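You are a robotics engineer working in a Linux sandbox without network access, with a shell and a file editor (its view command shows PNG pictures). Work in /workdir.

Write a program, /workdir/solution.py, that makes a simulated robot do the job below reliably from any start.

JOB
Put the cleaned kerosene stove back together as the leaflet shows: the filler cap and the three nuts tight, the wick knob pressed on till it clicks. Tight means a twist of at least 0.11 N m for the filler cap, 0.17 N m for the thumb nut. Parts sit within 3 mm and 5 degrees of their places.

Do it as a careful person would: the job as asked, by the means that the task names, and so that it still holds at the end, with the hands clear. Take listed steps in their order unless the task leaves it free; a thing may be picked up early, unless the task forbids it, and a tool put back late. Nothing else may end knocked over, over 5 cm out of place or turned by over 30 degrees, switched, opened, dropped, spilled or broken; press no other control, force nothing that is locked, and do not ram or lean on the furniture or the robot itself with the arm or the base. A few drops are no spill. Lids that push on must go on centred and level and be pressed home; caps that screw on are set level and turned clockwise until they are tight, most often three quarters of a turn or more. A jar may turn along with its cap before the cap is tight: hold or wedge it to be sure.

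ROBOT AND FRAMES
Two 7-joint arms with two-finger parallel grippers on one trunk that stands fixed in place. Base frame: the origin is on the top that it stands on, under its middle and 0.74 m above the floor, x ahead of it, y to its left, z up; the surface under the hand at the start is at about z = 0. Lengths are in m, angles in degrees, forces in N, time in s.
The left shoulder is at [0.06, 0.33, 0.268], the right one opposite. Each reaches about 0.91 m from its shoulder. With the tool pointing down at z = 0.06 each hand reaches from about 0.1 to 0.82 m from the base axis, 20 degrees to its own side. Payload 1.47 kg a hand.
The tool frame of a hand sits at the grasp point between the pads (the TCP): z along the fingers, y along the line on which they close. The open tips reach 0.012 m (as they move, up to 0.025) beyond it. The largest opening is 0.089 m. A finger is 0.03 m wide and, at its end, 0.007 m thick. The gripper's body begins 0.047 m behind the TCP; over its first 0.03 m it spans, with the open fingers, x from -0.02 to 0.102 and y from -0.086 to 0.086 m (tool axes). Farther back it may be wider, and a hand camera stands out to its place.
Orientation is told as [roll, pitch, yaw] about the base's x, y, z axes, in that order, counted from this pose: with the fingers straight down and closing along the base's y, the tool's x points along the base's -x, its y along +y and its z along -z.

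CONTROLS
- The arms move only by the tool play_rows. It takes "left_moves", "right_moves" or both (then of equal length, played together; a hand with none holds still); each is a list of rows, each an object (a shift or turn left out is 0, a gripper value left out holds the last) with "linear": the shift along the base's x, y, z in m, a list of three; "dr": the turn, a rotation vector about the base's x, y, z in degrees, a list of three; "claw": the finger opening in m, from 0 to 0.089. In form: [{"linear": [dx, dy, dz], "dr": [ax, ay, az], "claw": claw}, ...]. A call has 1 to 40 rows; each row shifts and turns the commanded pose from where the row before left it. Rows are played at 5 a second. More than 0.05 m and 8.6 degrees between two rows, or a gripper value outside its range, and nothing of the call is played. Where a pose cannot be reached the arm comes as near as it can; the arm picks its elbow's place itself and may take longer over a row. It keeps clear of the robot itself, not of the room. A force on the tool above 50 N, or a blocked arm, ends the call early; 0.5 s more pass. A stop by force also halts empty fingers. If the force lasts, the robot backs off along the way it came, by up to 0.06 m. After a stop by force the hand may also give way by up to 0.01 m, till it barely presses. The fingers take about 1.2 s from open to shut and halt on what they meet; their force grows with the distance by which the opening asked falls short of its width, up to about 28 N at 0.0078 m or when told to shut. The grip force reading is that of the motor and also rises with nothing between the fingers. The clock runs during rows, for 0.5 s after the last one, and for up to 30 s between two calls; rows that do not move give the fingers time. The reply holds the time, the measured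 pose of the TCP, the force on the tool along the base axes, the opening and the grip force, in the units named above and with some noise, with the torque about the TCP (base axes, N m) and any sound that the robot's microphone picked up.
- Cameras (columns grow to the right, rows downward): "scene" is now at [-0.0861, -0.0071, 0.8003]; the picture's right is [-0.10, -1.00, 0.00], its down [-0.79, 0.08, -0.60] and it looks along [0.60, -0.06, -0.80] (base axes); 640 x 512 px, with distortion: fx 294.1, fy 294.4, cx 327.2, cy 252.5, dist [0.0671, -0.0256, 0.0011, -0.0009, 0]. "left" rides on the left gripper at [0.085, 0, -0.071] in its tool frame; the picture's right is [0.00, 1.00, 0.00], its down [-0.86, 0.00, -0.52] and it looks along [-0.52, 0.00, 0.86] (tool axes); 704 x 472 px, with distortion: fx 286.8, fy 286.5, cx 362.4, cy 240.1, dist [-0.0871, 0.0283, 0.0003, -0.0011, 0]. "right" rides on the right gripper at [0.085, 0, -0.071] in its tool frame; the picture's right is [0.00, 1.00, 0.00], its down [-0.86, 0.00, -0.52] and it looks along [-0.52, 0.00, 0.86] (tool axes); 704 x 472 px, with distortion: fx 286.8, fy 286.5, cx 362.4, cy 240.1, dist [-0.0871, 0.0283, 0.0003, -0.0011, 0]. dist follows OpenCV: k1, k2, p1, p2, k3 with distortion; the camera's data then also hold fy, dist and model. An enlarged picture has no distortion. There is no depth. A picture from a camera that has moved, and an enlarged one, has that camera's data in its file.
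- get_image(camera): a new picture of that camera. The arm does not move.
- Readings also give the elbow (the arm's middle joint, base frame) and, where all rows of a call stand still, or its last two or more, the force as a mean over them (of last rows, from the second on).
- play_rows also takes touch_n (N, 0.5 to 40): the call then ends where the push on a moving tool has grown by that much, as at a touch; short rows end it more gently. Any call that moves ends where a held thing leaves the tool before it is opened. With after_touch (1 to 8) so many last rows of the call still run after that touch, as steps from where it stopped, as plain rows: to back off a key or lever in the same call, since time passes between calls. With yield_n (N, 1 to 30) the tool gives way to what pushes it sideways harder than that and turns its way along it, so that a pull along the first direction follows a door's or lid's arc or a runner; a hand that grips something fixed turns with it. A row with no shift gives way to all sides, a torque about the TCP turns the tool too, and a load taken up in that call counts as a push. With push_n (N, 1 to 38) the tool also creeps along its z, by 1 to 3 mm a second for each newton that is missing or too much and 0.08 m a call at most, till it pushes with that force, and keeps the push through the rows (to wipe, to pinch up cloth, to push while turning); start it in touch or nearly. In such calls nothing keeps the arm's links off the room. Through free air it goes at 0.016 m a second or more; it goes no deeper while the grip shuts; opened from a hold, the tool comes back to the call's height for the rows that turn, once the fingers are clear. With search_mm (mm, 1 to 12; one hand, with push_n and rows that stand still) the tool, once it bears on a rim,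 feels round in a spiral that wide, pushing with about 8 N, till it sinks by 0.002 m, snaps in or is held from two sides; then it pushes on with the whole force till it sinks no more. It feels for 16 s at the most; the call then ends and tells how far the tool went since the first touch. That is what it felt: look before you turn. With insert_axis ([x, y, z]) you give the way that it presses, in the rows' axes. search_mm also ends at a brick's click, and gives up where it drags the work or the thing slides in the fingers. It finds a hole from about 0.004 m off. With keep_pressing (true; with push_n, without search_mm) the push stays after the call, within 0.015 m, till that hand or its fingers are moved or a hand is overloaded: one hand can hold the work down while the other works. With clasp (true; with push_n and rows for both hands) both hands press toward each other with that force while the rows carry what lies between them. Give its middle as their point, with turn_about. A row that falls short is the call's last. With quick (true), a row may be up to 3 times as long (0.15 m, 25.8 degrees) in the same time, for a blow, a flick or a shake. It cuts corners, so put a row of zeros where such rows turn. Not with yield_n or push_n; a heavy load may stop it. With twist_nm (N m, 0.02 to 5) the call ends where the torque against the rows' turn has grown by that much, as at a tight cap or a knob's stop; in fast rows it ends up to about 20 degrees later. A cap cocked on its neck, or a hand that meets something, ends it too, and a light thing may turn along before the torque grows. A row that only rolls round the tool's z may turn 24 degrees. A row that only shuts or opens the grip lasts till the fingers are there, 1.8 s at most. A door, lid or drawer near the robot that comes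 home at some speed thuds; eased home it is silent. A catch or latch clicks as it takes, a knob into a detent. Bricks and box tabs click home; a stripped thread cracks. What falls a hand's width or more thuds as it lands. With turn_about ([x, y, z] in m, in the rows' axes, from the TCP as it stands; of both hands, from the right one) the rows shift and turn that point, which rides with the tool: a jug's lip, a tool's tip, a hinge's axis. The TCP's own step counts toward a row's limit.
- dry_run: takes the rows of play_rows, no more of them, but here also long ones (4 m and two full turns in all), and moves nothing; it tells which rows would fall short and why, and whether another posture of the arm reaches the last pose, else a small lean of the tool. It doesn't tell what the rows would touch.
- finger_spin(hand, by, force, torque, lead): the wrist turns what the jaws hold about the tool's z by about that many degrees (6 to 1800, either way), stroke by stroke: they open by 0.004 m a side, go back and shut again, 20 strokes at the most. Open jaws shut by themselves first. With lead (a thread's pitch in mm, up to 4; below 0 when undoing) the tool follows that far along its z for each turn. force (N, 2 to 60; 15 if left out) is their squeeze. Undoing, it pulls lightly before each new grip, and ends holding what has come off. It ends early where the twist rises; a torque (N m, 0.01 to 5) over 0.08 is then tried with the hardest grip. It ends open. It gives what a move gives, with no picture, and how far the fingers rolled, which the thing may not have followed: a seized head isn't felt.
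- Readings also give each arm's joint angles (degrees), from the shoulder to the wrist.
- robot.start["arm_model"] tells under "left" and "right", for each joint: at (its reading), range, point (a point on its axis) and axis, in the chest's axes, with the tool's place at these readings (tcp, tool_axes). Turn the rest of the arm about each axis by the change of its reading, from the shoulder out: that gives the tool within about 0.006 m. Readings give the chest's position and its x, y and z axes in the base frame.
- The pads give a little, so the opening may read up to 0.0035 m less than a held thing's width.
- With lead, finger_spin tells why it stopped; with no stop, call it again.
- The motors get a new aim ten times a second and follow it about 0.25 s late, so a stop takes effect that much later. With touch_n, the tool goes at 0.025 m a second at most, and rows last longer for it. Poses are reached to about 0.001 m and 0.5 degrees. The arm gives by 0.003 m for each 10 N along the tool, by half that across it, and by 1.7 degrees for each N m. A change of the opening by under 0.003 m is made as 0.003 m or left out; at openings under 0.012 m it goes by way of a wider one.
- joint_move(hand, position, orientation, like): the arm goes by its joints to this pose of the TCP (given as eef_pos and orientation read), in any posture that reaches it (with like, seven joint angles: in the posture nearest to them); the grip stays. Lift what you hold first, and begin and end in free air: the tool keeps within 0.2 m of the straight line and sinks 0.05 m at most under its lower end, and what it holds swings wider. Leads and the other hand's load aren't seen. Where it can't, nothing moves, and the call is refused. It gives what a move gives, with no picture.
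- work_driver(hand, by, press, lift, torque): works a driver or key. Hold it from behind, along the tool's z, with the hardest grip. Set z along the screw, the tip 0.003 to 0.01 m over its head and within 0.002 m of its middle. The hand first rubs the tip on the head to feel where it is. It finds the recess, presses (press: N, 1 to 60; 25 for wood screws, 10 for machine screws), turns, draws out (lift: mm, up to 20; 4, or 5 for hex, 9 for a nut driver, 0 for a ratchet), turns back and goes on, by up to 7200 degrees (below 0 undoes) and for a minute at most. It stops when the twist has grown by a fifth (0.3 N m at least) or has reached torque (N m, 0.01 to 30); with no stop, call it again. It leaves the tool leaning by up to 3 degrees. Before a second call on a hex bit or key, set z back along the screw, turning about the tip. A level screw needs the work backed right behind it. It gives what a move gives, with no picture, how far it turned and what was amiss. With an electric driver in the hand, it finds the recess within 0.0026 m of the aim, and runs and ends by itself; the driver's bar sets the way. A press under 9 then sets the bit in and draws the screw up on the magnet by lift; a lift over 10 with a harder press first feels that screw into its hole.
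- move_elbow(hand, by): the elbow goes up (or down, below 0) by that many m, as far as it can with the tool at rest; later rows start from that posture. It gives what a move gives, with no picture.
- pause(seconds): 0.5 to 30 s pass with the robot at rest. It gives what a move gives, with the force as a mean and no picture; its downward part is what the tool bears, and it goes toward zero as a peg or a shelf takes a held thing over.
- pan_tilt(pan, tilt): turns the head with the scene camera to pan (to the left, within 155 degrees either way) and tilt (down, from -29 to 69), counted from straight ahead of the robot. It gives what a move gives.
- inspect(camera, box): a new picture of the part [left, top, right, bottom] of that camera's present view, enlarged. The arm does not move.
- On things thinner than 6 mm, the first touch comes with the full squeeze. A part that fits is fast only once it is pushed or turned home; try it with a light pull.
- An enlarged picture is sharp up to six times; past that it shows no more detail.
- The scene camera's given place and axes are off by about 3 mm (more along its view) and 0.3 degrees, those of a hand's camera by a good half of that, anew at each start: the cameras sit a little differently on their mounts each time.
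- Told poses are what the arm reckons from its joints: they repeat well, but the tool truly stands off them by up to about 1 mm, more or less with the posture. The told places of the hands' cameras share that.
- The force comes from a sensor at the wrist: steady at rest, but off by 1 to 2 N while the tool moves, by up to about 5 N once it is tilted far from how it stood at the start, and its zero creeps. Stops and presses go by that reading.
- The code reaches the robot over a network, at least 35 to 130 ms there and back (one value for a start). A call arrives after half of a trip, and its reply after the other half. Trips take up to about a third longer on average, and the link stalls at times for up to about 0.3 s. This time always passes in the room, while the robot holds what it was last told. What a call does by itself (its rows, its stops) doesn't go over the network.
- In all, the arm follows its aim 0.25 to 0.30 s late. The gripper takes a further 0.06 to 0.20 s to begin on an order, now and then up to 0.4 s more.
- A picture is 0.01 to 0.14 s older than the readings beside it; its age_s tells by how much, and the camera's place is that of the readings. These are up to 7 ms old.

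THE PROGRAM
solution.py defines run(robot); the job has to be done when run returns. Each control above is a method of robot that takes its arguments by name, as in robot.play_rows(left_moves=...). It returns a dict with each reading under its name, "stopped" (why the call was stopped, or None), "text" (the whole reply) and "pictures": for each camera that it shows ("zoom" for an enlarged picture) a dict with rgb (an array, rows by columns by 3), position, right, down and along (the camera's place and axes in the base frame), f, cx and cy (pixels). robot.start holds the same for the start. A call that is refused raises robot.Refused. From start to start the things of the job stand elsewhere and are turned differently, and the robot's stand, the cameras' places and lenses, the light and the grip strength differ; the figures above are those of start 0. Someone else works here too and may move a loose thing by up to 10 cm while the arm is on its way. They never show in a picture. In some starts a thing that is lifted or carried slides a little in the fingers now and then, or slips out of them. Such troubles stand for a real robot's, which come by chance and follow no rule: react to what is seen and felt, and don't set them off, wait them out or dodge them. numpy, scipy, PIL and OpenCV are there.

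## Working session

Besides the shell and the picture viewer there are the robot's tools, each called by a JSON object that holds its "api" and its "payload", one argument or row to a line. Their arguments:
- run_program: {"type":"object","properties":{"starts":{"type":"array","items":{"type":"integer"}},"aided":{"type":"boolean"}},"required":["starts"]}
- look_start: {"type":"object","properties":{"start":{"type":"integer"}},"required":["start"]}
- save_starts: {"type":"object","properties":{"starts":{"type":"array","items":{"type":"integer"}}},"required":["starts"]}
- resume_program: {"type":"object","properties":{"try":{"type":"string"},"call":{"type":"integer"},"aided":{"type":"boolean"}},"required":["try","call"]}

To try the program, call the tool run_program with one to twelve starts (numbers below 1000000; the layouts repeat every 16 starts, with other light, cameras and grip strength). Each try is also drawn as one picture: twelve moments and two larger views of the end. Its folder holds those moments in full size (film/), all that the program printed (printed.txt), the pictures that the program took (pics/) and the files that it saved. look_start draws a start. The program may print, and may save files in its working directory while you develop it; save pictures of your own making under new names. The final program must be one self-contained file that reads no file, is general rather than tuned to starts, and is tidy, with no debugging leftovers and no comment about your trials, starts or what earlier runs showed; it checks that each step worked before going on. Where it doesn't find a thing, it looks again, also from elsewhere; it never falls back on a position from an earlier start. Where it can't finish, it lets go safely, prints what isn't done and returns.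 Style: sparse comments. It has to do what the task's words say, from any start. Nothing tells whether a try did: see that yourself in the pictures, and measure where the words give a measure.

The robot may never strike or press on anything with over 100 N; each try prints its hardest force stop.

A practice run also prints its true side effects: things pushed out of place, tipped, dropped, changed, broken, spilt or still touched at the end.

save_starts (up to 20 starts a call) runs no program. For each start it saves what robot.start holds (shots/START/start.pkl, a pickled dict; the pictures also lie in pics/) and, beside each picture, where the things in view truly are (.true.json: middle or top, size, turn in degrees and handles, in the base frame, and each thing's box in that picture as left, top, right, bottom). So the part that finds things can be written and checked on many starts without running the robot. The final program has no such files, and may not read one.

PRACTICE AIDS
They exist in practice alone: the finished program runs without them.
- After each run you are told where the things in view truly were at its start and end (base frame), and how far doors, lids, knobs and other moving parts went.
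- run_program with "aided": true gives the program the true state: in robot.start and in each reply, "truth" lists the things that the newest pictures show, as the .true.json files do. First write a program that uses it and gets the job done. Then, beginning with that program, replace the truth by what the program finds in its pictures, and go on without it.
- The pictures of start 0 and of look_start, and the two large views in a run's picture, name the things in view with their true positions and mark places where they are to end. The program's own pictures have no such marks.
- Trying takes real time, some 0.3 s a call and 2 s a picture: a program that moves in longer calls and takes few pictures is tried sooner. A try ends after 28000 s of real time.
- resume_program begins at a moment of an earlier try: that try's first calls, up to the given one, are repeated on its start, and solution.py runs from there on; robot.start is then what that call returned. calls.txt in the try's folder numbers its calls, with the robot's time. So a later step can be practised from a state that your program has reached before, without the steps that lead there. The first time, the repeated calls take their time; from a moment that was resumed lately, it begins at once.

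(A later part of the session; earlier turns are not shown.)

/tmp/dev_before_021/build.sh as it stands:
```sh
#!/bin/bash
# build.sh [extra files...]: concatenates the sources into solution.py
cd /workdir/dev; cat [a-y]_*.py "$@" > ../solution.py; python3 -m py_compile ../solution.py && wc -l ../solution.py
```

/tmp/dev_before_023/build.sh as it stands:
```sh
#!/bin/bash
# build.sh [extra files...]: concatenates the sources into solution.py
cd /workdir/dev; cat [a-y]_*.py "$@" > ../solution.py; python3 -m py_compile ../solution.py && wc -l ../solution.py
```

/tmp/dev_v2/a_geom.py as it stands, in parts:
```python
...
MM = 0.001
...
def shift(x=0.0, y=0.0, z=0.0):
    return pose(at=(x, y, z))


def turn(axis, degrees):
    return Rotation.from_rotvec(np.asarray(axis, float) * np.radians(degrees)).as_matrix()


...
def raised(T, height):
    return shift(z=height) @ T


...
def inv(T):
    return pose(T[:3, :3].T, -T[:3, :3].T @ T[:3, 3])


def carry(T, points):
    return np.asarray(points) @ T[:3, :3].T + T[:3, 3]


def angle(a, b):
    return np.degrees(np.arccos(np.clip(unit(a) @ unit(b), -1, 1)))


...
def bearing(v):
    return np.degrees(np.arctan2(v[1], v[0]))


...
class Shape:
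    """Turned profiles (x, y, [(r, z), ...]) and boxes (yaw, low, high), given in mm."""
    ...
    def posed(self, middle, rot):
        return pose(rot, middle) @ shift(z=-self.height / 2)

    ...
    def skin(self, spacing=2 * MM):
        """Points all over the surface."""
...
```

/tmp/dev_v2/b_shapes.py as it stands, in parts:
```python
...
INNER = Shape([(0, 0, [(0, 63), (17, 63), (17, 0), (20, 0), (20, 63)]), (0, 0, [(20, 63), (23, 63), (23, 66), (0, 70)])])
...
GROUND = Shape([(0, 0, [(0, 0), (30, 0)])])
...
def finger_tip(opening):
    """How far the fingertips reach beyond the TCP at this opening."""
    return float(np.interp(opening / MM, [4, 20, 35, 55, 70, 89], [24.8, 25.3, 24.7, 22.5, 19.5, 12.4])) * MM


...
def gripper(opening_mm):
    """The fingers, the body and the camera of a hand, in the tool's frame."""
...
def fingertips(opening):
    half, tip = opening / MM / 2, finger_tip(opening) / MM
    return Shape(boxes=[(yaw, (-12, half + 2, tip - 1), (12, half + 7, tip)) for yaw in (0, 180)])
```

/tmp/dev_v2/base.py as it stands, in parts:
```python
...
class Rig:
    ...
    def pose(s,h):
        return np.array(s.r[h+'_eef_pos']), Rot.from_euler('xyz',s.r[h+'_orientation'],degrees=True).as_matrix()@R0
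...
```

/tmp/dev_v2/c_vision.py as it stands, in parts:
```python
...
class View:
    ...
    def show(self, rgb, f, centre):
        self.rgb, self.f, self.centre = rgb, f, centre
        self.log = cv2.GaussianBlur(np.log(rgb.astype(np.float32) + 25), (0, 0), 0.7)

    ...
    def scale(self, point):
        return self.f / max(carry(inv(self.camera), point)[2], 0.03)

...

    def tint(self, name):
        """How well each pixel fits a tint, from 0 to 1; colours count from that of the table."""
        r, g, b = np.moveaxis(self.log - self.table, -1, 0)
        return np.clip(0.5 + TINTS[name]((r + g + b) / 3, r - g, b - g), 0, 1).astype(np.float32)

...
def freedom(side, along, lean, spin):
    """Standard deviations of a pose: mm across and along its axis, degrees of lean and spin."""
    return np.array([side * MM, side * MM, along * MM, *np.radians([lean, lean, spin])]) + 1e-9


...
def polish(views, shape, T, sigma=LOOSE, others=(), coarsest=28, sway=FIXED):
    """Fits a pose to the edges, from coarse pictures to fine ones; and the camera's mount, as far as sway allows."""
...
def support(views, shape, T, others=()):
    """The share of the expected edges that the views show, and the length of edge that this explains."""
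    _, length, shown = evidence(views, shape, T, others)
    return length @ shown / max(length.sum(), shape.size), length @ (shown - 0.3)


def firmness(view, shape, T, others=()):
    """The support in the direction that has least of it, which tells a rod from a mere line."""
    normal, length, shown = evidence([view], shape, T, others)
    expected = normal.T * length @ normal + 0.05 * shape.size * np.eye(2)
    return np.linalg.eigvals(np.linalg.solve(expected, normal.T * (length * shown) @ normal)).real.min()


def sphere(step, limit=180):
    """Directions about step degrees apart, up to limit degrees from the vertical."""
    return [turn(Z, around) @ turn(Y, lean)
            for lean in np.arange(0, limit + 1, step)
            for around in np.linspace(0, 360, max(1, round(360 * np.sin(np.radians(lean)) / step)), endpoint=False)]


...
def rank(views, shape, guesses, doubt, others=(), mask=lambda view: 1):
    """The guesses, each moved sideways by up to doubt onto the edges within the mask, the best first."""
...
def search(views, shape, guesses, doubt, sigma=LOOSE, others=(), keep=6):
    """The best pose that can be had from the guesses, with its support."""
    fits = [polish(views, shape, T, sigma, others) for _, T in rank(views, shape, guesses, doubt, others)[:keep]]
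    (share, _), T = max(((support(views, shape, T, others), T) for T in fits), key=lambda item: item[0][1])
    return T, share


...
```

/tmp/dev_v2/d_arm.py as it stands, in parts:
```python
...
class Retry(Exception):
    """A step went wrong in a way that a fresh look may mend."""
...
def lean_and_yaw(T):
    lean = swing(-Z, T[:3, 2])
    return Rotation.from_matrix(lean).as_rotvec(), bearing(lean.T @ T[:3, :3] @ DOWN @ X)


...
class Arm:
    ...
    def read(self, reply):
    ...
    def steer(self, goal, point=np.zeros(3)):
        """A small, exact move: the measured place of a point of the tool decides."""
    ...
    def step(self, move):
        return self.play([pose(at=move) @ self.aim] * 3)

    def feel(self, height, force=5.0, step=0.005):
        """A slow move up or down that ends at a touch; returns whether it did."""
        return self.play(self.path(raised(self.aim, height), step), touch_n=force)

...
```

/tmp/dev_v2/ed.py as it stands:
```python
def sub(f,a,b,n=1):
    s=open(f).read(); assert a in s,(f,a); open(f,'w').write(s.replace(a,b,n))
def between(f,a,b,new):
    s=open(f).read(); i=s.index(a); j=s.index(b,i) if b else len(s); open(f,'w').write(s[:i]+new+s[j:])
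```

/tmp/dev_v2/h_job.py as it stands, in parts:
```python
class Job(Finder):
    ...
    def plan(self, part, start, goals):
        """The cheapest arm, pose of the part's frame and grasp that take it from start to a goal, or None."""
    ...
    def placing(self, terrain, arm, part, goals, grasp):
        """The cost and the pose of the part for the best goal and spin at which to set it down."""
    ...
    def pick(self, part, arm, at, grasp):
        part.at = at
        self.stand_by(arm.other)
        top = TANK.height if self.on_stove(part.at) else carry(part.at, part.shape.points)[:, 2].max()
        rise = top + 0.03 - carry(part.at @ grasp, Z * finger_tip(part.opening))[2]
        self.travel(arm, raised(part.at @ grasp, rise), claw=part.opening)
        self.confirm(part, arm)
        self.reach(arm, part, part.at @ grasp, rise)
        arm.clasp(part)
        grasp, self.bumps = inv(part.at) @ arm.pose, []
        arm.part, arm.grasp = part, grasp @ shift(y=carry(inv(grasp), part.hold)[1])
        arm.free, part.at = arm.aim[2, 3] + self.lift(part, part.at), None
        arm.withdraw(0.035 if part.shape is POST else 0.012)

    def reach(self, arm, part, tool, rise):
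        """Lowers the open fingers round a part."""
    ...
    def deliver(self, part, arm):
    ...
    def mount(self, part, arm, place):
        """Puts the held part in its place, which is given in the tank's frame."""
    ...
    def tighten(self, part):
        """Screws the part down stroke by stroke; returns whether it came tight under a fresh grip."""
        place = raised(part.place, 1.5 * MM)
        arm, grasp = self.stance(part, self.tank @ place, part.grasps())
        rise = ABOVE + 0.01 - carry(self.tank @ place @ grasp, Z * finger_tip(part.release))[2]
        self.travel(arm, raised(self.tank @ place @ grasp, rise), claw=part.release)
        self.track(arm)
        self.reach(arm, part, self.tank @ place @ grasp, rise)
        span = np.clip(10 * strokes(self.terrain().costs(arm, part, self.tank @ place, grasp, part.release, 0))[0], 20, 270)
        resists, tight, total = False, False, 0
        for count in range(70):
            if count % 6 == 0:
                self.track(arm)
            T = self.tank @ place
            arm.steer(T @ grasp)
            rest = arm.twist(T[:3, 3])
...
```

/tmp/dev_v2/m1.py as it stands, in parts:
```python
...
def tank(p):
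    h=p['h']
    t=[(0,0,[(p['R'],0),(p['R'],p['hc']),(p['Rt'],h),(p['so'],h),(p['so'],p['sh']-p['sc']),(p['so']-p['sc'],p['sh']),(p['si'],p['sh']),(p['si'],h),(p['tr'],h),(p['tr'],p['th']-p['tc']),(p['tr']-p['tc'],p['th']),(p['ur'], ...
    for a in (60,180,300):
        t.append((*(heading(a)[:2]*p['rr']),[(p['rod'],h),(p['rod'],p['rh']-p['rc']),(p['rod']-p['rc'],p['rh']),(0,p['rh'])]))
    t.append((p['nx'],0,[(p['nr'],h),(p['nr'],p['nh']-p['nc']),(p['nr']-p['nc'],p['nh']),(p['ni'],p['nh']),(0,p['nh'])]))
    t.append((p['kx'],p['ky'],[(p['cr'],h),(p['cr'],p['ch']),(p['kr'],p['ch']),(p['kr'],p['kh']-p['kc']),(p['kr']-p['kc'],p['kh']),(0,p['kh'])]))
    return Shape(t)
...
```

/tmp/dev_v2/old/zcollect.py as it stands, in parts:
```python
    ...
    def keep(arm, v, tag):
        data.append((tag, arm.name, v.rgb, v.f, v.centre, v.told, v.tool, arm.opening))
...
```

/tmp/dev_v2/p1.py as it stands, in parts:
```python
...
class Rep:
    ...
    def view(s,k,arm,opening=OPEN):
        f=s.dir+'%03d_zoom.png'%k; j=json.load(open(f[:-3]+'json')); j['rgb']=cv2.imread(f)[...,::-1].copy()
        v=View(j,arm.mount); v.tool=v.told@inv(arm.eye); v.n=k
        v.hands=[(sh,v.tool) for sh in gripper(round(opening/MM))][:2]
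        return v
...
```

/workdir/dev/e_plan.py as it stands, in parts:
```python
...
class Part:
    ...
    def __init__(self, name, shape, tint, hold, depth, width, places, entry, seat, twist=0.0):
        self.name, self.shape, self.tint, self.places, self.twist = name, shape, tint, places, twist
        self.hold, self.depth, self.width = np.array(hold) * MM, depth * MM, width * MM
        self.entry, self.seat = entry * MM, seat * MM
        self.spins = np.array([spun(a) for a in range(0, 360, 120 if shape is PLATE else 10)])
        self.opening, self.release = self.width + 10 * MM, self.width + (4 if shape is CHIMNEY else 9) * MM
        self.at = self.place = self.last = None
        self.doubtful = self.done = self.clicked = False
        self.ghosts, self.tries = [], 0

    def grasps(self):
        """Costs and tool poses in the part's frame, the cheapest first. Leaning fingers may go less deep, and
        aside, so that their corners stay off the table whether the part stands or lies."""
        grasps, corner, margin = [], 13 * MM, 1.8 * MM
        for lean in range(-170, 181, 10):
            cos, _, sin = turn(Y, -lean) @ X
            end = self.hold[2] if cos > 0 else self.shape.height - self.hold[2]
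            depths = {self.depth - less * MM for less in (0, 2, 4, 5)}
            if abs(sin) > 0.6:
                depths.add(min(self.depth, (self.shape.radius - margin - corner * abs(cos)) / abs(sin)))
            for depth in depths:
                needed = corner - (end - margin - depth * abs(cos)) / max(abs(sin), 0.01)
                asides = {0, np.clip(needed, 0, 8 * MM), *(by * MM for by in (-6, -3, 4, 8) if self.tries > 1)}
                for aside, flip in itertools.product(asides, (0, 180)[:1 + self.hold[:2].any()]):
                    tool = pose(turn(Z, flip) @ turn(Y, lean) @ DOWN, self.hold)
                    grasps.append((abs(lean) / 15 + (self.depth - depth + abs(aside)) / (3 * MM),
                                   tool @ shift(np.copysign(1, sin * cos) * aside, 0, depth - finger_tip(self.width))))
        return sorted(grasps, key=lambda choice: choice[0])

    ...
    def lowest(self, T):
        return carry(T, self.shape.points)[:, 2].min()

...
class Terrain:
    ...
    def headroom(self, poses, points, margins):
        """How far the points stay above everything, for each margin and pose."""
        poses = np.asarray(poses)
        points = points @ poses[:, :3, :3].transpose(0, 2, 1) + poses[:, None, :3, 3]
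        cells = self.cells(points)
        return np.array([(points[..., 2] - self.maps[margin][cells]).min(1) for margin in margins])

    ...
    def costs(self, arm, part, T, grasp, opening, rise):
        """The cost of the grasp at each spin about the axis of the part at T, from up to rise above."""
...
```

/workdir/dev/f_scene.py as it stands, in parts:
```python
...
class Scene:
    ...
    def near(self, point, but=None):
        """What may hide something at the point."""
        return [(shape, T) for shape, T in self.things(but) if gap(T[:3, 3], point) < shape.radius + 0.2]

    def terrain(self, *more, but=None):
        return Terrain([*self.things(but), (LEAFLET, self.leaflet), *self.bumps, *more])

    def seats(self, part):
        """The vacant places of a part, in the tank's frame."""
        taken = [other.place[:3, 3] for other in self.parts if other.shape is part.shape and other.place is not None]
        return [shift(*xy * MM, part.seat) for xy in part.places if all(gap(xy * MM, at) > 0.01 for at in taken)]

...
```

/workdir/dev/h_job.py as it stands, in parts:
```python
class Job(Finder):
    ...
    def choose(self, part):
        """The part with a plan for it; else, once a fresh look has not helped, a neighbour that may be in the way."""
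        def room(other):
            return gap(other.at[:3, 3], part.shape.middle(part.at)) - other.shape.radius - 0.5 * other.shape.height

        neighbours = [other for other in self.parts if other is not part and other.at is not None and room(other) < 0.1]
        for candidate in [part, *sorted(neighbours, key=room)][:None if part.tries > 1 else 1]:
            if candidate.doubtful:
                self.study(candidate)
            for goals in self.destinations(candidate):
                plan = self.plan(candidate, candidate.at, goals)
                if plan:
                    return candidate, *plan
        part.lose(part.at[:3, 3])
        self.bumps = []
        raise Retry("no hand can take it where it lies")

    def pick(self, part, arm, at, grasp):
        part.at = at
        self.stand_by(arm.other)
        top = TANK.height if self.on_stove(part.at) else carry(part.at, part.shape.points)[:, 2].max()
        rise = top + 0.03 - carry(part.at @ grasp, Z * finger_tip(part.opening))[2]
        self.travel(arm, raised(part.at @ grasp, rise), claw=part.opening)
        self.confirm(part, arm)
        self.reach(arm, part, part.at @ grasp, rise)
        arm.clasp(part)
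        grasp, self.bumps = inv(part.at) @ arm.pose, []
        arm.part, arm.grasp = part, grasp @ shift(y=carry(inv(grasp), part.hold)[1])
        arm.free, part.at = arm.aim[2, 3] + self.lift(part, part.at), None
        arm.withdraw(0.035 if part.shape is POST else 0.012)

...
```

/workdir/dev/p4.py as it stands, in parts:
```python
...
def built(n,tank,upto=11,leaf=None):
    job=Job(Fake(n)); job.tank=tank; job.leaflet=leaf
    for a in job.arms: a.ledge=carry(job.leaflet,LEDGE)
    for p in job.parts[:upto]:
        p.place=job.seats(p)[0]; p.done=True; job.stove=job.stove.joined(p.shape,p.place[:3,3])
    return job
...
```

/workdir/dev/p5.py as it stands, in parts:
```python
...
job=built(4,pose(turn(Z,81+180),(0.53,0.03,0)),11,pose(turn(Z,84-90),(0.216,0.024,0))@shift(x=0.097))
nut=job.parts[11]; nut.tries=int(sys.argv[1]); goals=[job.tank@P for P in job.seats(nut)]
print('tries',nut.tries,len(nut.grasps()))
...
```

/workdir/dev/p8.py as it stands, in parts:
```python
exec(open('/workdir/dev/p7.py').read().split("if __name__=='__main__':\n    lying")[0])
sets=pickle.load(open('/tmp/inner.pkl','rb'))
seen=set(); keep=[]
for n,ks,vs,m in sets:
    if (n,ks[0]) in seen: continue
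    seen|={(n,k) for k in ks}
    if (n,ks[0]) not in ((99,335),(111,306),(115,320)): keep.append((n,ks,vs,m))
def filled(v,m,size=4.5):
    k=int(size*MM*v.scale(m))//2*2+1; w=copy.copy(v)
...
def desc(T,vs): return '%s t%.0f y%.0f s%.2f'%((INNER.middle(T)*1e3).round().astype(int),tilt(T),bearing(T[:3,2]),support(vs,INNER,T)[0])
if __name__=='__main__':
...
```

View /workdir/pics/a.png

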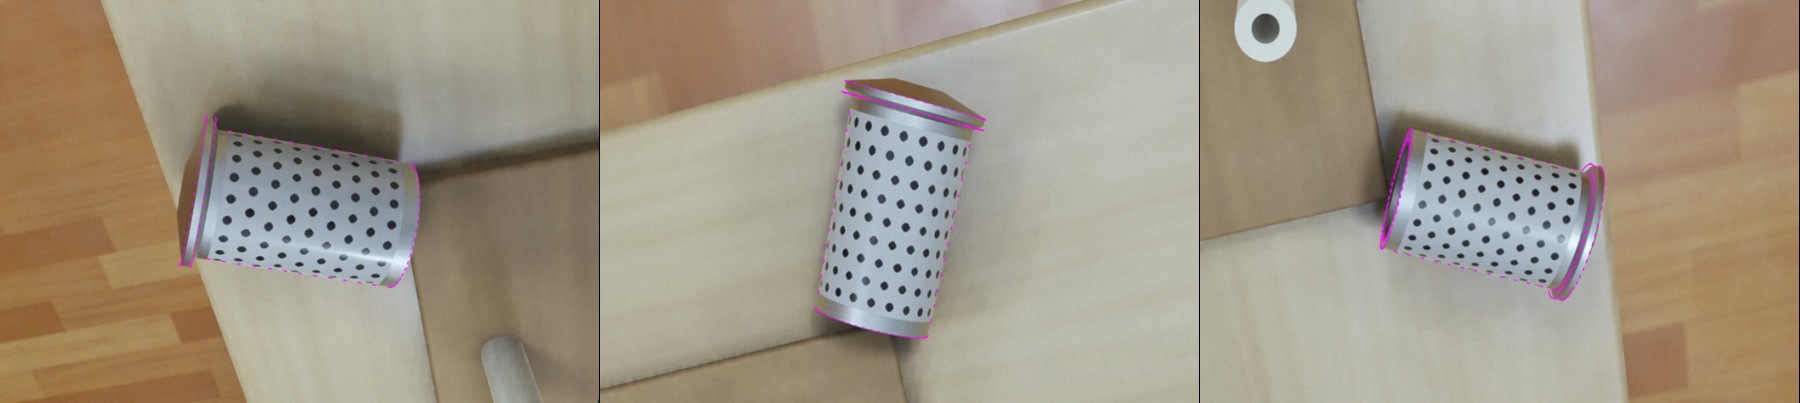

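```bash
cd /workdir/dev; cat > p10.py <<'EOF'
exec(open('/workdir/dev/p8.py').read().split("if __name__=='__main__':\n  for n,ks")[0])
r=Rep(0); r.dir='/workdir/runs/029_start112/pics/'
r.R.mount[:]=[s for s in sets if s[0]==112][0][2][0].mount
def shaken(views,shape,T,sigma,others=(),coarsest=60):
    random=np.random.default_rng(0)
    for _ in range(3):
        middle,rots=shape.middle(T),(T[:3,:3],T[:3,:3]@turn(Y,180))
        starts=[shape.posed(middle+random.normal(0,4*MM,3),turn(random.normal(0,1,3),6)@rot) for rot in rots*10]
        T=max([T,*(polish(views,shape,P,sigma,others,coarsest) for P in starts)],key=lambda T:support(views,shape,T,others)[1])
    return T
cases=[((340,343,346),(657,-465,17)),((367,370,372),(658,-464,15)),((391,394,397),(658,-464,15)),((473,476,479),(659,-465,16))]
for ks,m in cases[int(sys.argv[1])::2]:
  for off in ((0,0,0),(-3,2,5)):
    vs=[r.view(k,r.R) for k in ks]; mm=(np.array(m)+off)*MM; sg=freedom(10,10,15,0)
    g=[INNER.posed(mm,rot) for rot in sphere(15)]; d=0.008+0.2*INNER.size
    a,_=search(vs,INNER,g,d,sg,(),8); t0=time.time(); b=shaken(vs,INNER,a,sg); t=time.time()-t0
    c,_=search(vs,INNER,g,d,sg,(),40)
    fs=[filled(v,mm) for v in vs]; e,_=search(fs,INNER,g,d,sg,(),8); e=polish(vs,INNER,e,sg,coarsest=80)
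    print(ks[0],'now',desc(a,vs),'| shaken',desc(b,vs),'%.0fs'%t,'| 40',desc(c,vs),'| filled',desc(e,vs),flush=True)
EOF
export OMP_NUM_THREADS=1 OPENBLAS_NUM_THREADS=1; (python3 p10.py 0 > /tmp/a.txt 2>&1 & python3 p10.py 1 > /tmp/b.txt 2>&1; wait); cat /tmp/a.txt /tmp/b.txt | sort -n
```

```text
340 now [ 651 -460   16] t101 y-19 s0.33 | shaken [ 658 -462   15] t86 y-24 s0.37 3s | 40 [ 652 -463   20] t91 y154 s0.49 | filled [ 658 -466   21] t87 y-26 s0.47
340 now [ 655 -465   21] t87 y-26 s0.55 | shaken [ 655 -465   21] t87 y-26 s0.58 4s | 40 [ 655 -465   21] t87 y-26 s0.55 | filled [ 658 -466   21] t87 y-26 s0.47
367 now [ 652 -460   16] t100 y-19 s0.33 | shaken [ 654 -464   20] t89 y-21 s0.38 4s | 40 [ 655 -464   21] t80 y-29 s0.37 | filled [ 658 -466   22] t87 y-26 s0.47
367 now [ 655 -465   22] t88 y-26 s0.55 | shaken [ 655 -465   22] t88 y-26 s0.55 3s | 40 [ 655 -465   22] t88 y-26 s0.55 | filled [ 658 -466   22] t87 y-26 s0.48
391 now [ 655 -465   22] t87 y-26 s0.57 | shaken [ 655 -465   22] t87 y-26 s0.57 3s | 40 [ 655 -465   22] t87 y-26 s0.57 | filled [ 658 -466   21] t87 y-26 s0.46
391 now [ 656 -464   27] t105 y157 s0.34 | shaken [ 656 -464   25] t106 y157 s0.36 3s | 40 [ 656 -465   20] t79 y-30 s0.41 | filled [ 658 -466   21] t87 y-26 s0.46
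473 now [ 656 -464   28] t105 y157 s0.37 | shaken [ 656 -464   28] t105 y157 s0.37 4s | 40 [ 655 -465   21] t87 y-26 s0.60 | filled [ 658 -466   21] t87 y-26 s0.48
473 now [ 657 -467    9] t103 y154 s0.32 | shaken [ 656 -466   13] t77 y-23 s0.41 3s | 40 [ 655 -465   21] t87 y-26 s0.60 | filled [ 658 -466   21] t87 y-26 s0.48
```

```bash
cd /workdir/dev; grep -n "def search" -B1 -A7 c_vision.py; grep -n "def study" -A16 f_scene.py; grep -n "def reach" -A16 h_job.py; grep -n "fingertips" *.py | grep -v "^t\|^p"; grep -n "def attempt" -A12 h_job.py; grep -n "def install" -A8 h_job.py
```

```text
237-
238:def search(views, shape, guesses, doubt, sigma=LOOSE, others=(), keep=6):
239-    """The best pose that can be had from the guesses, with its support."""
240-    fits = [polish(views, shape, T, sigma, others) for _, T in rank(views, shape, guesses, doubt, others)[:keep]]
241-    (share, _), T = max(((support(views, shape, T, others), T) for T in fits), key=lambda item: item[0][1])
242-    return T, share
243-
244-
245-def colour_share(views, shape, T, tint, others=()):
120:    def study(self, part):
121-        """Makes sure of a part's pose from three sides."""
122-        middle = part.shape.middle(part.at)
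123-        arm = self.arms[int(middle[1] < 0)]
124-        self.stand_by(arm.other)
125-        views = self.circle(arm, middle, 1.3 * part.shape.size + 0.01, 0.08 + part.shape.size, 0.05)
126-        T, share = self.fit(part, views, middle)
127-        print('   study', middle, round(tilt(part.at)), '->', part.shape.middle(T), round(tilt(T), 1), round(share, 2))
128-        if share < 0.35:
129-            part.ghosts.append(middle)
130-            part.lose(middle)
131-            raise Retry("it is no longer there")
132-        part.at, part.doubtful = T, False
133-
134-    def confirm(self, part, arm):
135-        """Checks from close by that the part still lies where it was seen, and refines its pose."""
136-        middle = part.shape.middle(part.at)
81:    def reach(self, arm, part, tool, rise):
82-        """Lowers the open fingers round a part."""
83-        arm.free, rise = arm.aim[2, 3], min(rise - 0.02, 2 * part.shape.size)
84-        arm.steer(raised(tool, rise))
85-        if arm.feel(-rise, 4, 0.004):
86-            arm.step(MM * Z)
87-            overlap = part.shape.height - part.hold[2] + part.depth
88-            if arm.pose[2, 3] - tool[2, 3] > (0.7 * overlap if self.bumps else 0.5 * part.depth + 3 * MM):
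89-                self.bumps.append((fingertips(arm.opening), arm.pose))
90-                raise Retry("the fingers met something beside it")
91-
92-    def deliver(self, part, arm):
93-        terrain = self.terrain()
94-        options = (self.placing(terrain, arm, part, goals, arm.grasp)[1] for goals in self.destinations(part, 6 * MM))
95-        goal = next((T for T in options if T is not None), None)
96-        if goal is None:
97-            raise GiveUp(f"there is no room to set the {part.name} down")
b_shapes.py:41:    """How far the fingertips reach beyond the TCP at this opening."""
b_shapes.py:61:def fingertips(opening):
h_job.py:89:                self.bumps.append((fingertips(arm.opening), arm.pose))
315:    def attempt(self, name, step, *arguments):
316-        for _ in range(7):
317-            try:
318-                self.recover()
319-                return step(*arguments)
320-            except GiveUp:
321-                raise
322-            except Exception as trouble:
323-                print(f"{name}: {trouble}")
324-        raise GiveUp(f"{name}: failed seven times")
325-
326-    def let_go(self):
327-        """Sets down whatever a hand still holds, and takes both hands aside."""
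291:    def install(self, part):
292-        part.tries += 1
293-        if part.place is None:
294-            self.bring(part)
295-        if part.twist and not self.tighten(part):
296-            raise Retry("it does not come tight")
297-        if part.shape is KNOB and not part.clicked:
298-            self.press(part)
299-        if not self.examine(part, self.busy()):
```

```bash
cd /workdir/dev; python3 - <<'EOF'
from ed import *
sub('e_plan.py','if self.tries > 1)}','if self.cramped)}')
sub('e_plan.py','self.doubtful = self.done = self.clicked = False','self.doubtful = self.cramped = self.done = self.clicked = False')
sub('e_plan.py','''aside, so that their corners stay off the table whether the part stands or lies."""''','''aside, so that their corners stay off the table whether the part stands or lies, or off a neighbour."""''')
between('b_shapes.py','def fingertips(opening):',None,'''def fingertips(opening, slope):
    """What the fingers land on: their undersides, or their low corners where the tool's x axis slopes."""
    half, tip = opening / MM / 2, finger_tip(opening) / MM
    x0, x1 = (12, 15) if slope < -0.1 else (-15, -12) if slope > 0.1 else (-12, 12)
    return Shape(boxes=[(0, (x0, y, tip - 1), (x1, y + 5, tip)) for y in (half + 2, -half - 7)])
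''')
sub('h_job.py','''                self.bumps.append((fingertips(arm.opening), arm.pose))
''','''                self.bumps.append((fingertips(arm.opening, arm.pose[2, 0]), arm.pose))
                part.cramped = True
''')
sub('h_job.py','''        self.bumps = []
        raise Retry("no hand''','''        self.bumps, part.cramped = [], part.tries > 1
        raise Retry("no hand''')
sub('h_job.py','''        grasp, self.bumps = inv(part.at) @ arm.pose, []
''','''        grasp, self.bumps, part.cramped = inv(part.at) @ arm.pose, [], False
''')
sub('h_job.py','for _ in range(7):\n            try:','for _ in range(12):\n            try:')
sub('h_job.py','failed seven times','failed twelve times')
sub('f_scene.py','''        if share < 0.35:
            part.ghosts''','''        if share < 0.35 or max(firmness(view, part.shape, T, self.near(middle, part)) for view in views) < 0.1:
            part.ghosts''')
sub('c_vision.py','''    fits = [polish(views, shape, T, sigma, others) for _, T in rank(views, shape, guesses, doubt, others)[:keep]]
''','''    def best(views):
        return [polish(views, shape, T, sigma, others) for _, T in rank(views, shape, guesses, doubt, others)[:keep]]

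    fits = best(views)
    if shape is INNER:
        # Its perforations can lead a coarse fit astray.
        plain = [view.filled(4.5 * MM * view.scale(guesses[0][:3, 3])) for view in views]
        fits += [polish(views, shape, T @ shift(z=by * MM), sigma, others, 100) for T in best(plain) for by in (-3, 0, 3)]
''')
sub('c_vision.py','''    def tint(self, name):''','''    def filled(self, pixels):
        """The view without its dark spots up to that width."""
        view, disc = copy.copy(self), cv2.getStructuringElement(cv2.MORPH_ELLIPSE, (int(pixels) | 1,) * 2)
        view.show(cv2.morphologyEx(self.rgb, cv2.MORPH_CLOSE, disc), self.f, self.centre)
        return view

    def tint(self, name):''')
EOF
tail -8 b_shapes.py; head -5 c_vision.py
cat > p11.py <<'EOF'
exec(open('/workdir/dev/p8.py').read().split("if __name__=='__main__':\n  for n,ks")[0])
r=Rep(0); r.dir='/workdir/runs/029_start112/pics/'
r.R.mount[:]=[s for s in sets if s[0]==112][0][2][0].mount
cases=[(112,ks,[r.view(k,r.R) for k in ks],np.array(m)*MM) for ks,m in [((340,343,346),(657,-465,17)),((367,370,372),(658,-464,15)),((391,394,397),(658,-464,15)),((473,476,479),(659,-465,16))]]+keep[1:]
for n,ks,vs,m in cases[int(sys.argv[1])::2]:
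  out=[]
  for off in ((0,0,0),(-3,2,5),(5,5,-3)):
    mm=m+np.array(off)*MM; t0=time.time()
    a,_=search(vs,INNER,[INNER.posed(mm,rot) for rot in sphere(15)],0.008+0.2*INNER.size,freedom(10,10,15,0),(),8); out.append(desc(a,vs))
  print(n,ks[0],' | '.join(out),'firm %.2f'%max(firmness(v,INNER,a) for v in vs),'%.0fs'%(time.time()-t0),flush=True)
EOF
cat > p12.py <<'EOF'
exec(open('/workdir/dev/p4.py').read().split("if __name__=='__main__':\n    job=built")[0])
job=built(4,pose(turn(Z,81+180),(0.509,0.071,0)),11,pose(turn(Z,84-90),(0.216,0.024,0))@shift(x=0.097))
nut=job.parts[11]; nut.at=shift(0.5062,-0.066,-0.0005); goals=[job.tank@P for P in job.seats(nut)]
def short(tool):
    p=carry(tool,gripper(round(nut.opening/MM))[0].skin(0.5*MM)); edge=-0.0773+(p[:,0]-0.6009)*0.0436
    return 0.008-p[p[:,1]<edge][:,2].min()
for k in range(4):
    p=job.plan(nut,nut.at,goals)
    if not p: print('none'); break
    arm,T,g=p; tool=T@g; q=carry(inv(g),nut.hold); s=short(tool)
    print(arm.name,'lean %.0f aside %.0f depth %.1f yaw %.0f short %.1f'%(angle(g[:3,2],-Z),q[0]*1e3,(finger_tip(nut.width)-q[2])*1e3,lean_and_yaw(tool)[1],s*1e3))
    if s<2*MM: break
    at=raised(tool,s+MM); job.bumps.append((fingertips(nut.opening,at[2,0]),at)); nut.cramped=True
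EOF
export OMP_NUM_THREADS=1 OPENBLAS_NUM_THREADS=1; (python3 p11.py 0 > /tmp/a.txt 2>&1 & python3 p11.py 1 > /tmp/b.txt 2>&1; wait); cat /tmp/a.txt /tmp/b.txt | sort -n; python3 p12.py
```

```text
    return Shape(boxes=fingers), Shape(boxes=body), Shape(boxes=camera)


def fingertips(opening, slope):
    """What the fingers land on: their undersides, or their low corners where the tool's x axis slopes."""
    half, tip = opening / MM / 2, finger_tip(opening) / MM
    x0, x1 = (12, 15) if slope < -0.1 else (-15, -12) if slope > 0.1 else (-12, 12)
    return Shape(boxes=[(0, (x0, y, tip - 1), (x1, y + 5, tip)) for y in (half + 2, -half - 7)])


EDGE = 0.03
FINEST = 4 / MM

96 376 [ 556 -566   21] t87 y-129 s0.59 | [ 556 -566   21] t87 y-129 s0.59 | [ 556 -566   21] t87 y-129 s0.59 firm 0.68 5s
99 412 [ 670 -414   22] t87 y-87 s0.64 | [ 670 -414   22] t87 y-87 s0.64 | [ 670 -414   22] t87 y-87 s0.64 firm 0.67 5s
111 403 [ 492 -534   22] t87 y-86 s0.55 | [ 492 -534   22] t87 y-86 s0.55 | [ 492 -534   22] t87 y-86 s0.55 firm 0.70 5s
112 340 [ 655 -465   21] t87 y-26 s0.57 | [ 655 -465   21] t87 y-26 s0.58 | [ 656 -464   18] t86 y-26 s0.42 firm 0.36 5s
112 367 [ 655 -465   22] t88 y-26 s0.55 | [ 655 -465   22] t88 y-26 s0.55 | [ 655 -465   22] t88 y-26 s0.55 firm 0.51 5s
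112 391 [ 655 -465   21] t87 y-26 s0.57 | [ 655 -465   21] t87 y-26 s0.57 | [ 660 -465    5] t82 y-22 s0.38 firm 0.39 5s
112 473 [ 655 -465   21] t87 y-26 s0.60 | [ 655 -465   21] t87 y-26 s0.59 | [ 655 -465   21] t87 y-26 s0.59 firm 0.58 5s
112 503 [ 531 -553   22] t87 y-129 s0.55 | [ 531 -553   22] t87 y-129 s0.55 | [ 531 -553   22] t87 y-129 s0.55 firm 0.61 5s
115 400 [ 671 -414   21] t87 y-86 s0.59 | [ 671 -414   22] t87 y-86 s0.59 | [ 671 -414   21] t87 y-86 s0.59 firm 0.67 5s
right lean 20 aside 0 depth 3.5 yaw 90 short 3.8
left lean 30 aside 0 depth -1.5 yaw 60 short 4.1
right lean 30 aside 0 depth -1.5 yaw 120 short 4.1
none
```

```bash
cd /workdir/dev; python3 - <<'EOF'
from ed import *
between('e_plan.py','                    grasps.append((abs(lean) / 15','        return sorted(grasps','''                    cost = abs(lean) / 15 + (self.depth - depth + abs(aside) / (1 + 2 * self.cramped)) / (3 * MM)
                    grasps.append((cost, tool @ shift(np.copysign(1, sin * cos) * aside, 0, depth - finger_tip(self.width))))
''')
between('h_job.py','    def reach(self, arm, part, tool, rise):','    def deliver(','''    def reach(self, arm, part, T, grasp, rise):
        """Lowers the open fingers round the part at T."""
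        tool, arm.free, rise = T @ grasp, arm.aim[2, 3], min(rise - 0.02, 2 * part.shape.size)
        arm.steer(raised(tool, rise))
        if arm.feel(-rise, 4, 0.004):
            arm.step(MM * Z)
            overlap = part.shape.height - part.hold[2] + part.depth
            given = part.depth - finger_tip(part.width) + carry(inv(grasp), part.hold)[2]
            spare = np.clip(0.7 * overlap - given, 2 * MM, overlap if self.bumps else 0.5 * part.depth + 3 * MM)
            if arm.pose[2, 3] - tool[2, 3] > spare:
                self.bumps.append((fingertips(arm.opening, arm.pose[2, 0]), arm.pose))
                part.cramped = True
                raise Retry("the fingers met something beside it")

''')
sub('h_job.py','self.reach(arm, part, part.at @ grasp, rise)','self.reach(arm, part, part.at, grasp, rise)')
sub('h_job.py','self.reach(arm, part, self.tank @ place @ grasp, rise)','self.reach(arm, part, self.tank @ place, grasp, rise)')
EOF
python3 p12.py; sed -i 's/nut.tries=int(sys.argv\[1\])/nut.cramped=int(sys.argv[1])>1/' p5.py; timeout 500 python3 p5.py 2; cat zsteps.py | head -40; grep -n "load_state" *.py | head
```

```text
right lean 20 aside 0 depth 3.5 yaw 90 short 3.8
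left lean 30 aside 0 depth -1.5 yaw 60 short 4.1
right lean 30 aside 0 depth -1.5 yaw 120 short 4.1
none
tries 0 834
123 ['-', 'l30/a-6/d-1.5', 'l30/a-3/d-0.5', 'r30/a-6/d-1.5', '-'] 37s
127 ['-', 'l30/a-3/d-0.5', 'l30/a0/d1.5', 'r20/a-6/d-0.5', '-'] 35s
132 ['-', 'l20/a-6/d1.5', 'l20/a-6/d1.5', 'r20/a-6/d1.5', '-'] 36s
140 ['-', 'l20/a0/d3.5', 'l20/a0/d3.5', 'r20/a0/d3.5', '-'] 31s

STEPS = range(0, 14)
STATE = b''
t10.py:3:src=open('/workdir/dev/zdev.py').read(); exec(src[src.index('def load_state'):src.index('_follow =')])
t10.py:5:    job=load_state(None,pickle.load(open(f,'rb')))
t19.py:5:src=open('/workdir/dev/zdev.py').read(); exec(src[src.index('def load_state'):src.index('_follow =')])
t19.py:10:        job=load_state(None,pickle.load(open(f,'rb'))); p=job.parts[k]
zaid.py:68:    job = load_state(robot, pickle.loads(STATE)) if STATE else Job(robot)
zdev.py:71:def load_state(robot, data):
zrun.py:20:    job = load_state(robot, pickle.loads(STATE)) if STATE else Job(robot)
```

```bash
cd /workdir/dev; cat > p13.py <<'EOF'
exec(open('/workdir/dev/p12.py').read().split("for k in range(4):")[0])
arm,T,g=job.plan(nut,nut.at,goals); at=raised(T@g,short(T@g)+MM); job.bumps.append((fingertips(nut.opening,at[2,0]),at)); nut.cramped=True
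b=carry(at,job.bumps[0][0].skin()); print('bump',b.min(0)*1e3,b.max(0)*1e3)
ter=job.terrain((GROUND,shift(*nut.at[:2,3],nut.lowest(nut.at))),(nut.shape,nut.at),but=nut)
for c,g in nut.grasps():
    q=carry(inv(g),nut.hold); lean=angle(g[:3,2],-Z); d=(finger_tip(nut.width)-q[2])*1e3
    if 15<lean<45 and d>1 and g[0,2]>0 and q[0]*g[2,0]<-1e-4:
        P=[nut.at@S@g for S in nut.spins]; i=min(range(36),key=lambda i:abs(bearing(P[i][:3,2])-90))
        f,*rest=(s.skin(6*MM) for s in gripper(round(nut.opening/MM)))
        print('c %.1f lean %.0f a %.1f d %.1f'%(c,lean,q[0]*1e3,d),'pick',ter.costs(arm,nut,nut.at,g,nut.opening,0.045).min().round(1),'place',round(job.placing(ter,arm,nut,goals,g)[0],1),'fing',ter.headroom([P[i]],f,(2,4)).ravel()*1e3,'body',ter.headroom([P[i]],np.vstack(rest),(4,8)).ravel()*1e3,'short %.1f'%(short(P[i])*1e3))
EOF
python3 p13.py
```

```text
bump [481.7    -79.3771   5.2663] [530.7   -76.216   7.232]
c 1.5 lean 20 a 1.6 d 3.5 pick inf place 1.0 fing [-5.3852 -5.3852] body [ 44.953  -46.9564] short -0.9
c 1.8 lean 20 a 4.0 d 3.5 pick inf place 1.0 fing [-3.5279 -4.5523] body [ 44.3836 -46.1235] short -8.2
c 2.2 lean 20 a 8.0 d 3.5 pick inf place 1.0 fing [ 3.7468 -1.2202] body [-44.7554 -46.7221] short -19.8
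c 2.4 lean 20 a 4.0 d 1.5 pick inf place 1.0 fing [-1.7332 -2.6729] body [ 46.776  -44.2441] short -8.2
c 2.4 lean 30 a 4.0 d 3.5 pick inf place 2.6 fing [-5.1847 -5.1847] body [28.4356 28.4356] short -3.4
c 2.5 lean 30 a 4.7 d 3.5 pick inf place 2.6 fing [-3.9139 -4.8536] body [28.7667 28.7667] short -5.1
c 2.8 lean 30 a 1.2 d 1.5 pick inf place 2.6 fing [-5.3356 -5.3356] body [28.7667 28.7667] short 2.2
c 2.9 lean 20 a 8.0 d 1.5 pick inf place 1.0 fing [ 4.6865 -0.2805] body [-42.8761 -44.8427] short -19.8
c 2.9 lean 30 a 8.0 d 3.5 pick 2.6 place 2.6 fing [ 2.3326 -2.245 ] body [30.4356 30.4356] short -11.4
c 3.1 lean 40 a 4.0 d 3.5 pick inf place 3.4 fing [-5.7057 -6.6454] body [6.484 6.484] short -0.5
c 3.1 lean 30 a 4.0 d 1.5 pick inf place 2.6 fing [-3.4526 -3.9347] body [30.1677 30.1677] short -3.5
c 3.3 lean 40 a 6.0 d 3.5 pick inf place 3.4 fing [-1.33   -4.4394] body [7.7502 7.7502] short -3.7
c 3.6 lean 40 a 8.0 d 3.5 pick inf place 3.4 fing [ 0.9146 -0.0251] body [9.0551 9.0551] short -6.9
c 3.6 lean 30 a 8.0 d 1.5 pick 2.6 place 2.6 fing [ 3.1249 -1.4526] body [32.1677 32.1677] short -11.5
c 3.7 lean 40 a 3.6 d 1.5 pick inf place 3.5 fing [-5.3791 -5.3791] body [7.7502 7.7502] short 0.1
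c 3.8 lean 40 a 4.0 d 1.5 pick inf place 3.5 fing [-5.1133 -5.1133] body [8.016 8.016] short -0.5
c 3.8 lean 40 a 3.2 d 1.2 pick inf place 3.5 fing [-5.3791 -5.3791] body [7.7502 7.7502] short 0.5
c 3.9 lean 40 a 4.0 d 1.2 pick inf place 3.5 fing [-4.8478 -4.8478] body [8.2815 8.2815] short -0.8
c 4.2 lean 40 a 8.0 d 1.5 pick 4.1 place 3.4 fing [ 1.507  -1.6024] body [10.5872 10.5872] short -6.9
c 4.3 lean 40 a 8.0 d 1.2 pick 4.1 place 3.4 fing [ 1.7725 -1.3369] body [10.8527 10.8527] short -6.8
```

```bash
cd /workdir; ls; ls dev; cmp solution.py /tmp/solution_v2.py && echo same_as_v2; wc -l solution.py dev/*.py | tail -50; cat dev/build.sh
```

```text
__pycache__
dev
pics
runs
shots
solution.py
start0
a_geom.py
b_shapes.py
base.py
build.sh
c_vision.py
collect.py
d_arm.py
det.py
e_plan.py
ed.py
f_scene.py
g_find.py
h_job.py
lib.py
m1.py
m2.py
mont.py
o0
o1
offline.py
old
p1.py
p10.py
p11.py
p12.py
p13.py
p2.py
p3.py
p4.py
p5.py
p6.py
p7.py
p8.py
p9.py
pp.sh
replay.py
sm.sh
steps.py
t1.py
t10.py
t11.py
t12.py
t13.py
t14.py
t15.py
t16.py
t17.py
t18.py
t19.py
t2.py
t20.py
t3.py
t4.py
t5.py
t5_0.pkl
t5_1.pkl
t6.py
t7.py
t8.py
t9.py
tank.pkl
tri.py
truth.py
y_run.py
zaid.py
zcollect.py
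zdev.py
zexp.py
zrun.py
zsteps.py
same_as_v2
    61 dev/lib.py
    23 dev/m1.py
    37 dev/m2.py
    22 dev/mont.py
    33 dev/offline.py
    44 dev/p1.py
    19 dev/p10.py
    10 dev/p11.py
    13 dev/p12.py
    10 dev/p13.py
    54 dev/p2.py
    11 dev/p3.py
    19 dev/p4.py
    12 dev/p5.py
    14 dev/p6.py
    24 dev/p7.py
    17 dev/p8.py
    12 dev/p9.py
    32 dev/replay.py
     6 dev/steps.py
    26 dev/t1.py
    26 dev/t10.py
    19 dev/t11.py
    24 dev/t12.py
    22 dev/t13.py
    16 dev/t14.py
    20 dev/t15.py
    22 dev/t16.py
    35 dev/t17.py
    42 dev/t18.py
    17 dev/t19.py
    19 dev/t2.py
     3 dev/t20.py
    14 dev/t3.py
     5 dev/t4.py
    22 dev/t5.py
    23 dev/t6.py
     8 dev/t7.py
    21 dev/t8.py
    41 dev/t9.py
    10 dev/tri.py
     7 dev/truth.py
    16 dev/y_run.py
    88 dev/zaid.py
    23 dev/zcollect.py
   113 dev/zdev.py
    41 dev/zexp.py
    36 dev/zrun.py
     3 dev/zsteps.py
  4626 total
#!/bin/bash
# build.sh [extra files...]: concatenates the sources into solution.py; with no extras the debug lines are left out
cd /workdir/dev
if [ $# -eq 0 ]; then cat [a-y]_*.py | grep -vE "^ *(print\('|TRUTH\(|seen = \[\]|seen\.append)" > ../solution.py; else cat [a-y]_*.py "$@" > ../solution.py; fi
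python3 -m py_compile ../solution.py && wc -l ../solution.py
```

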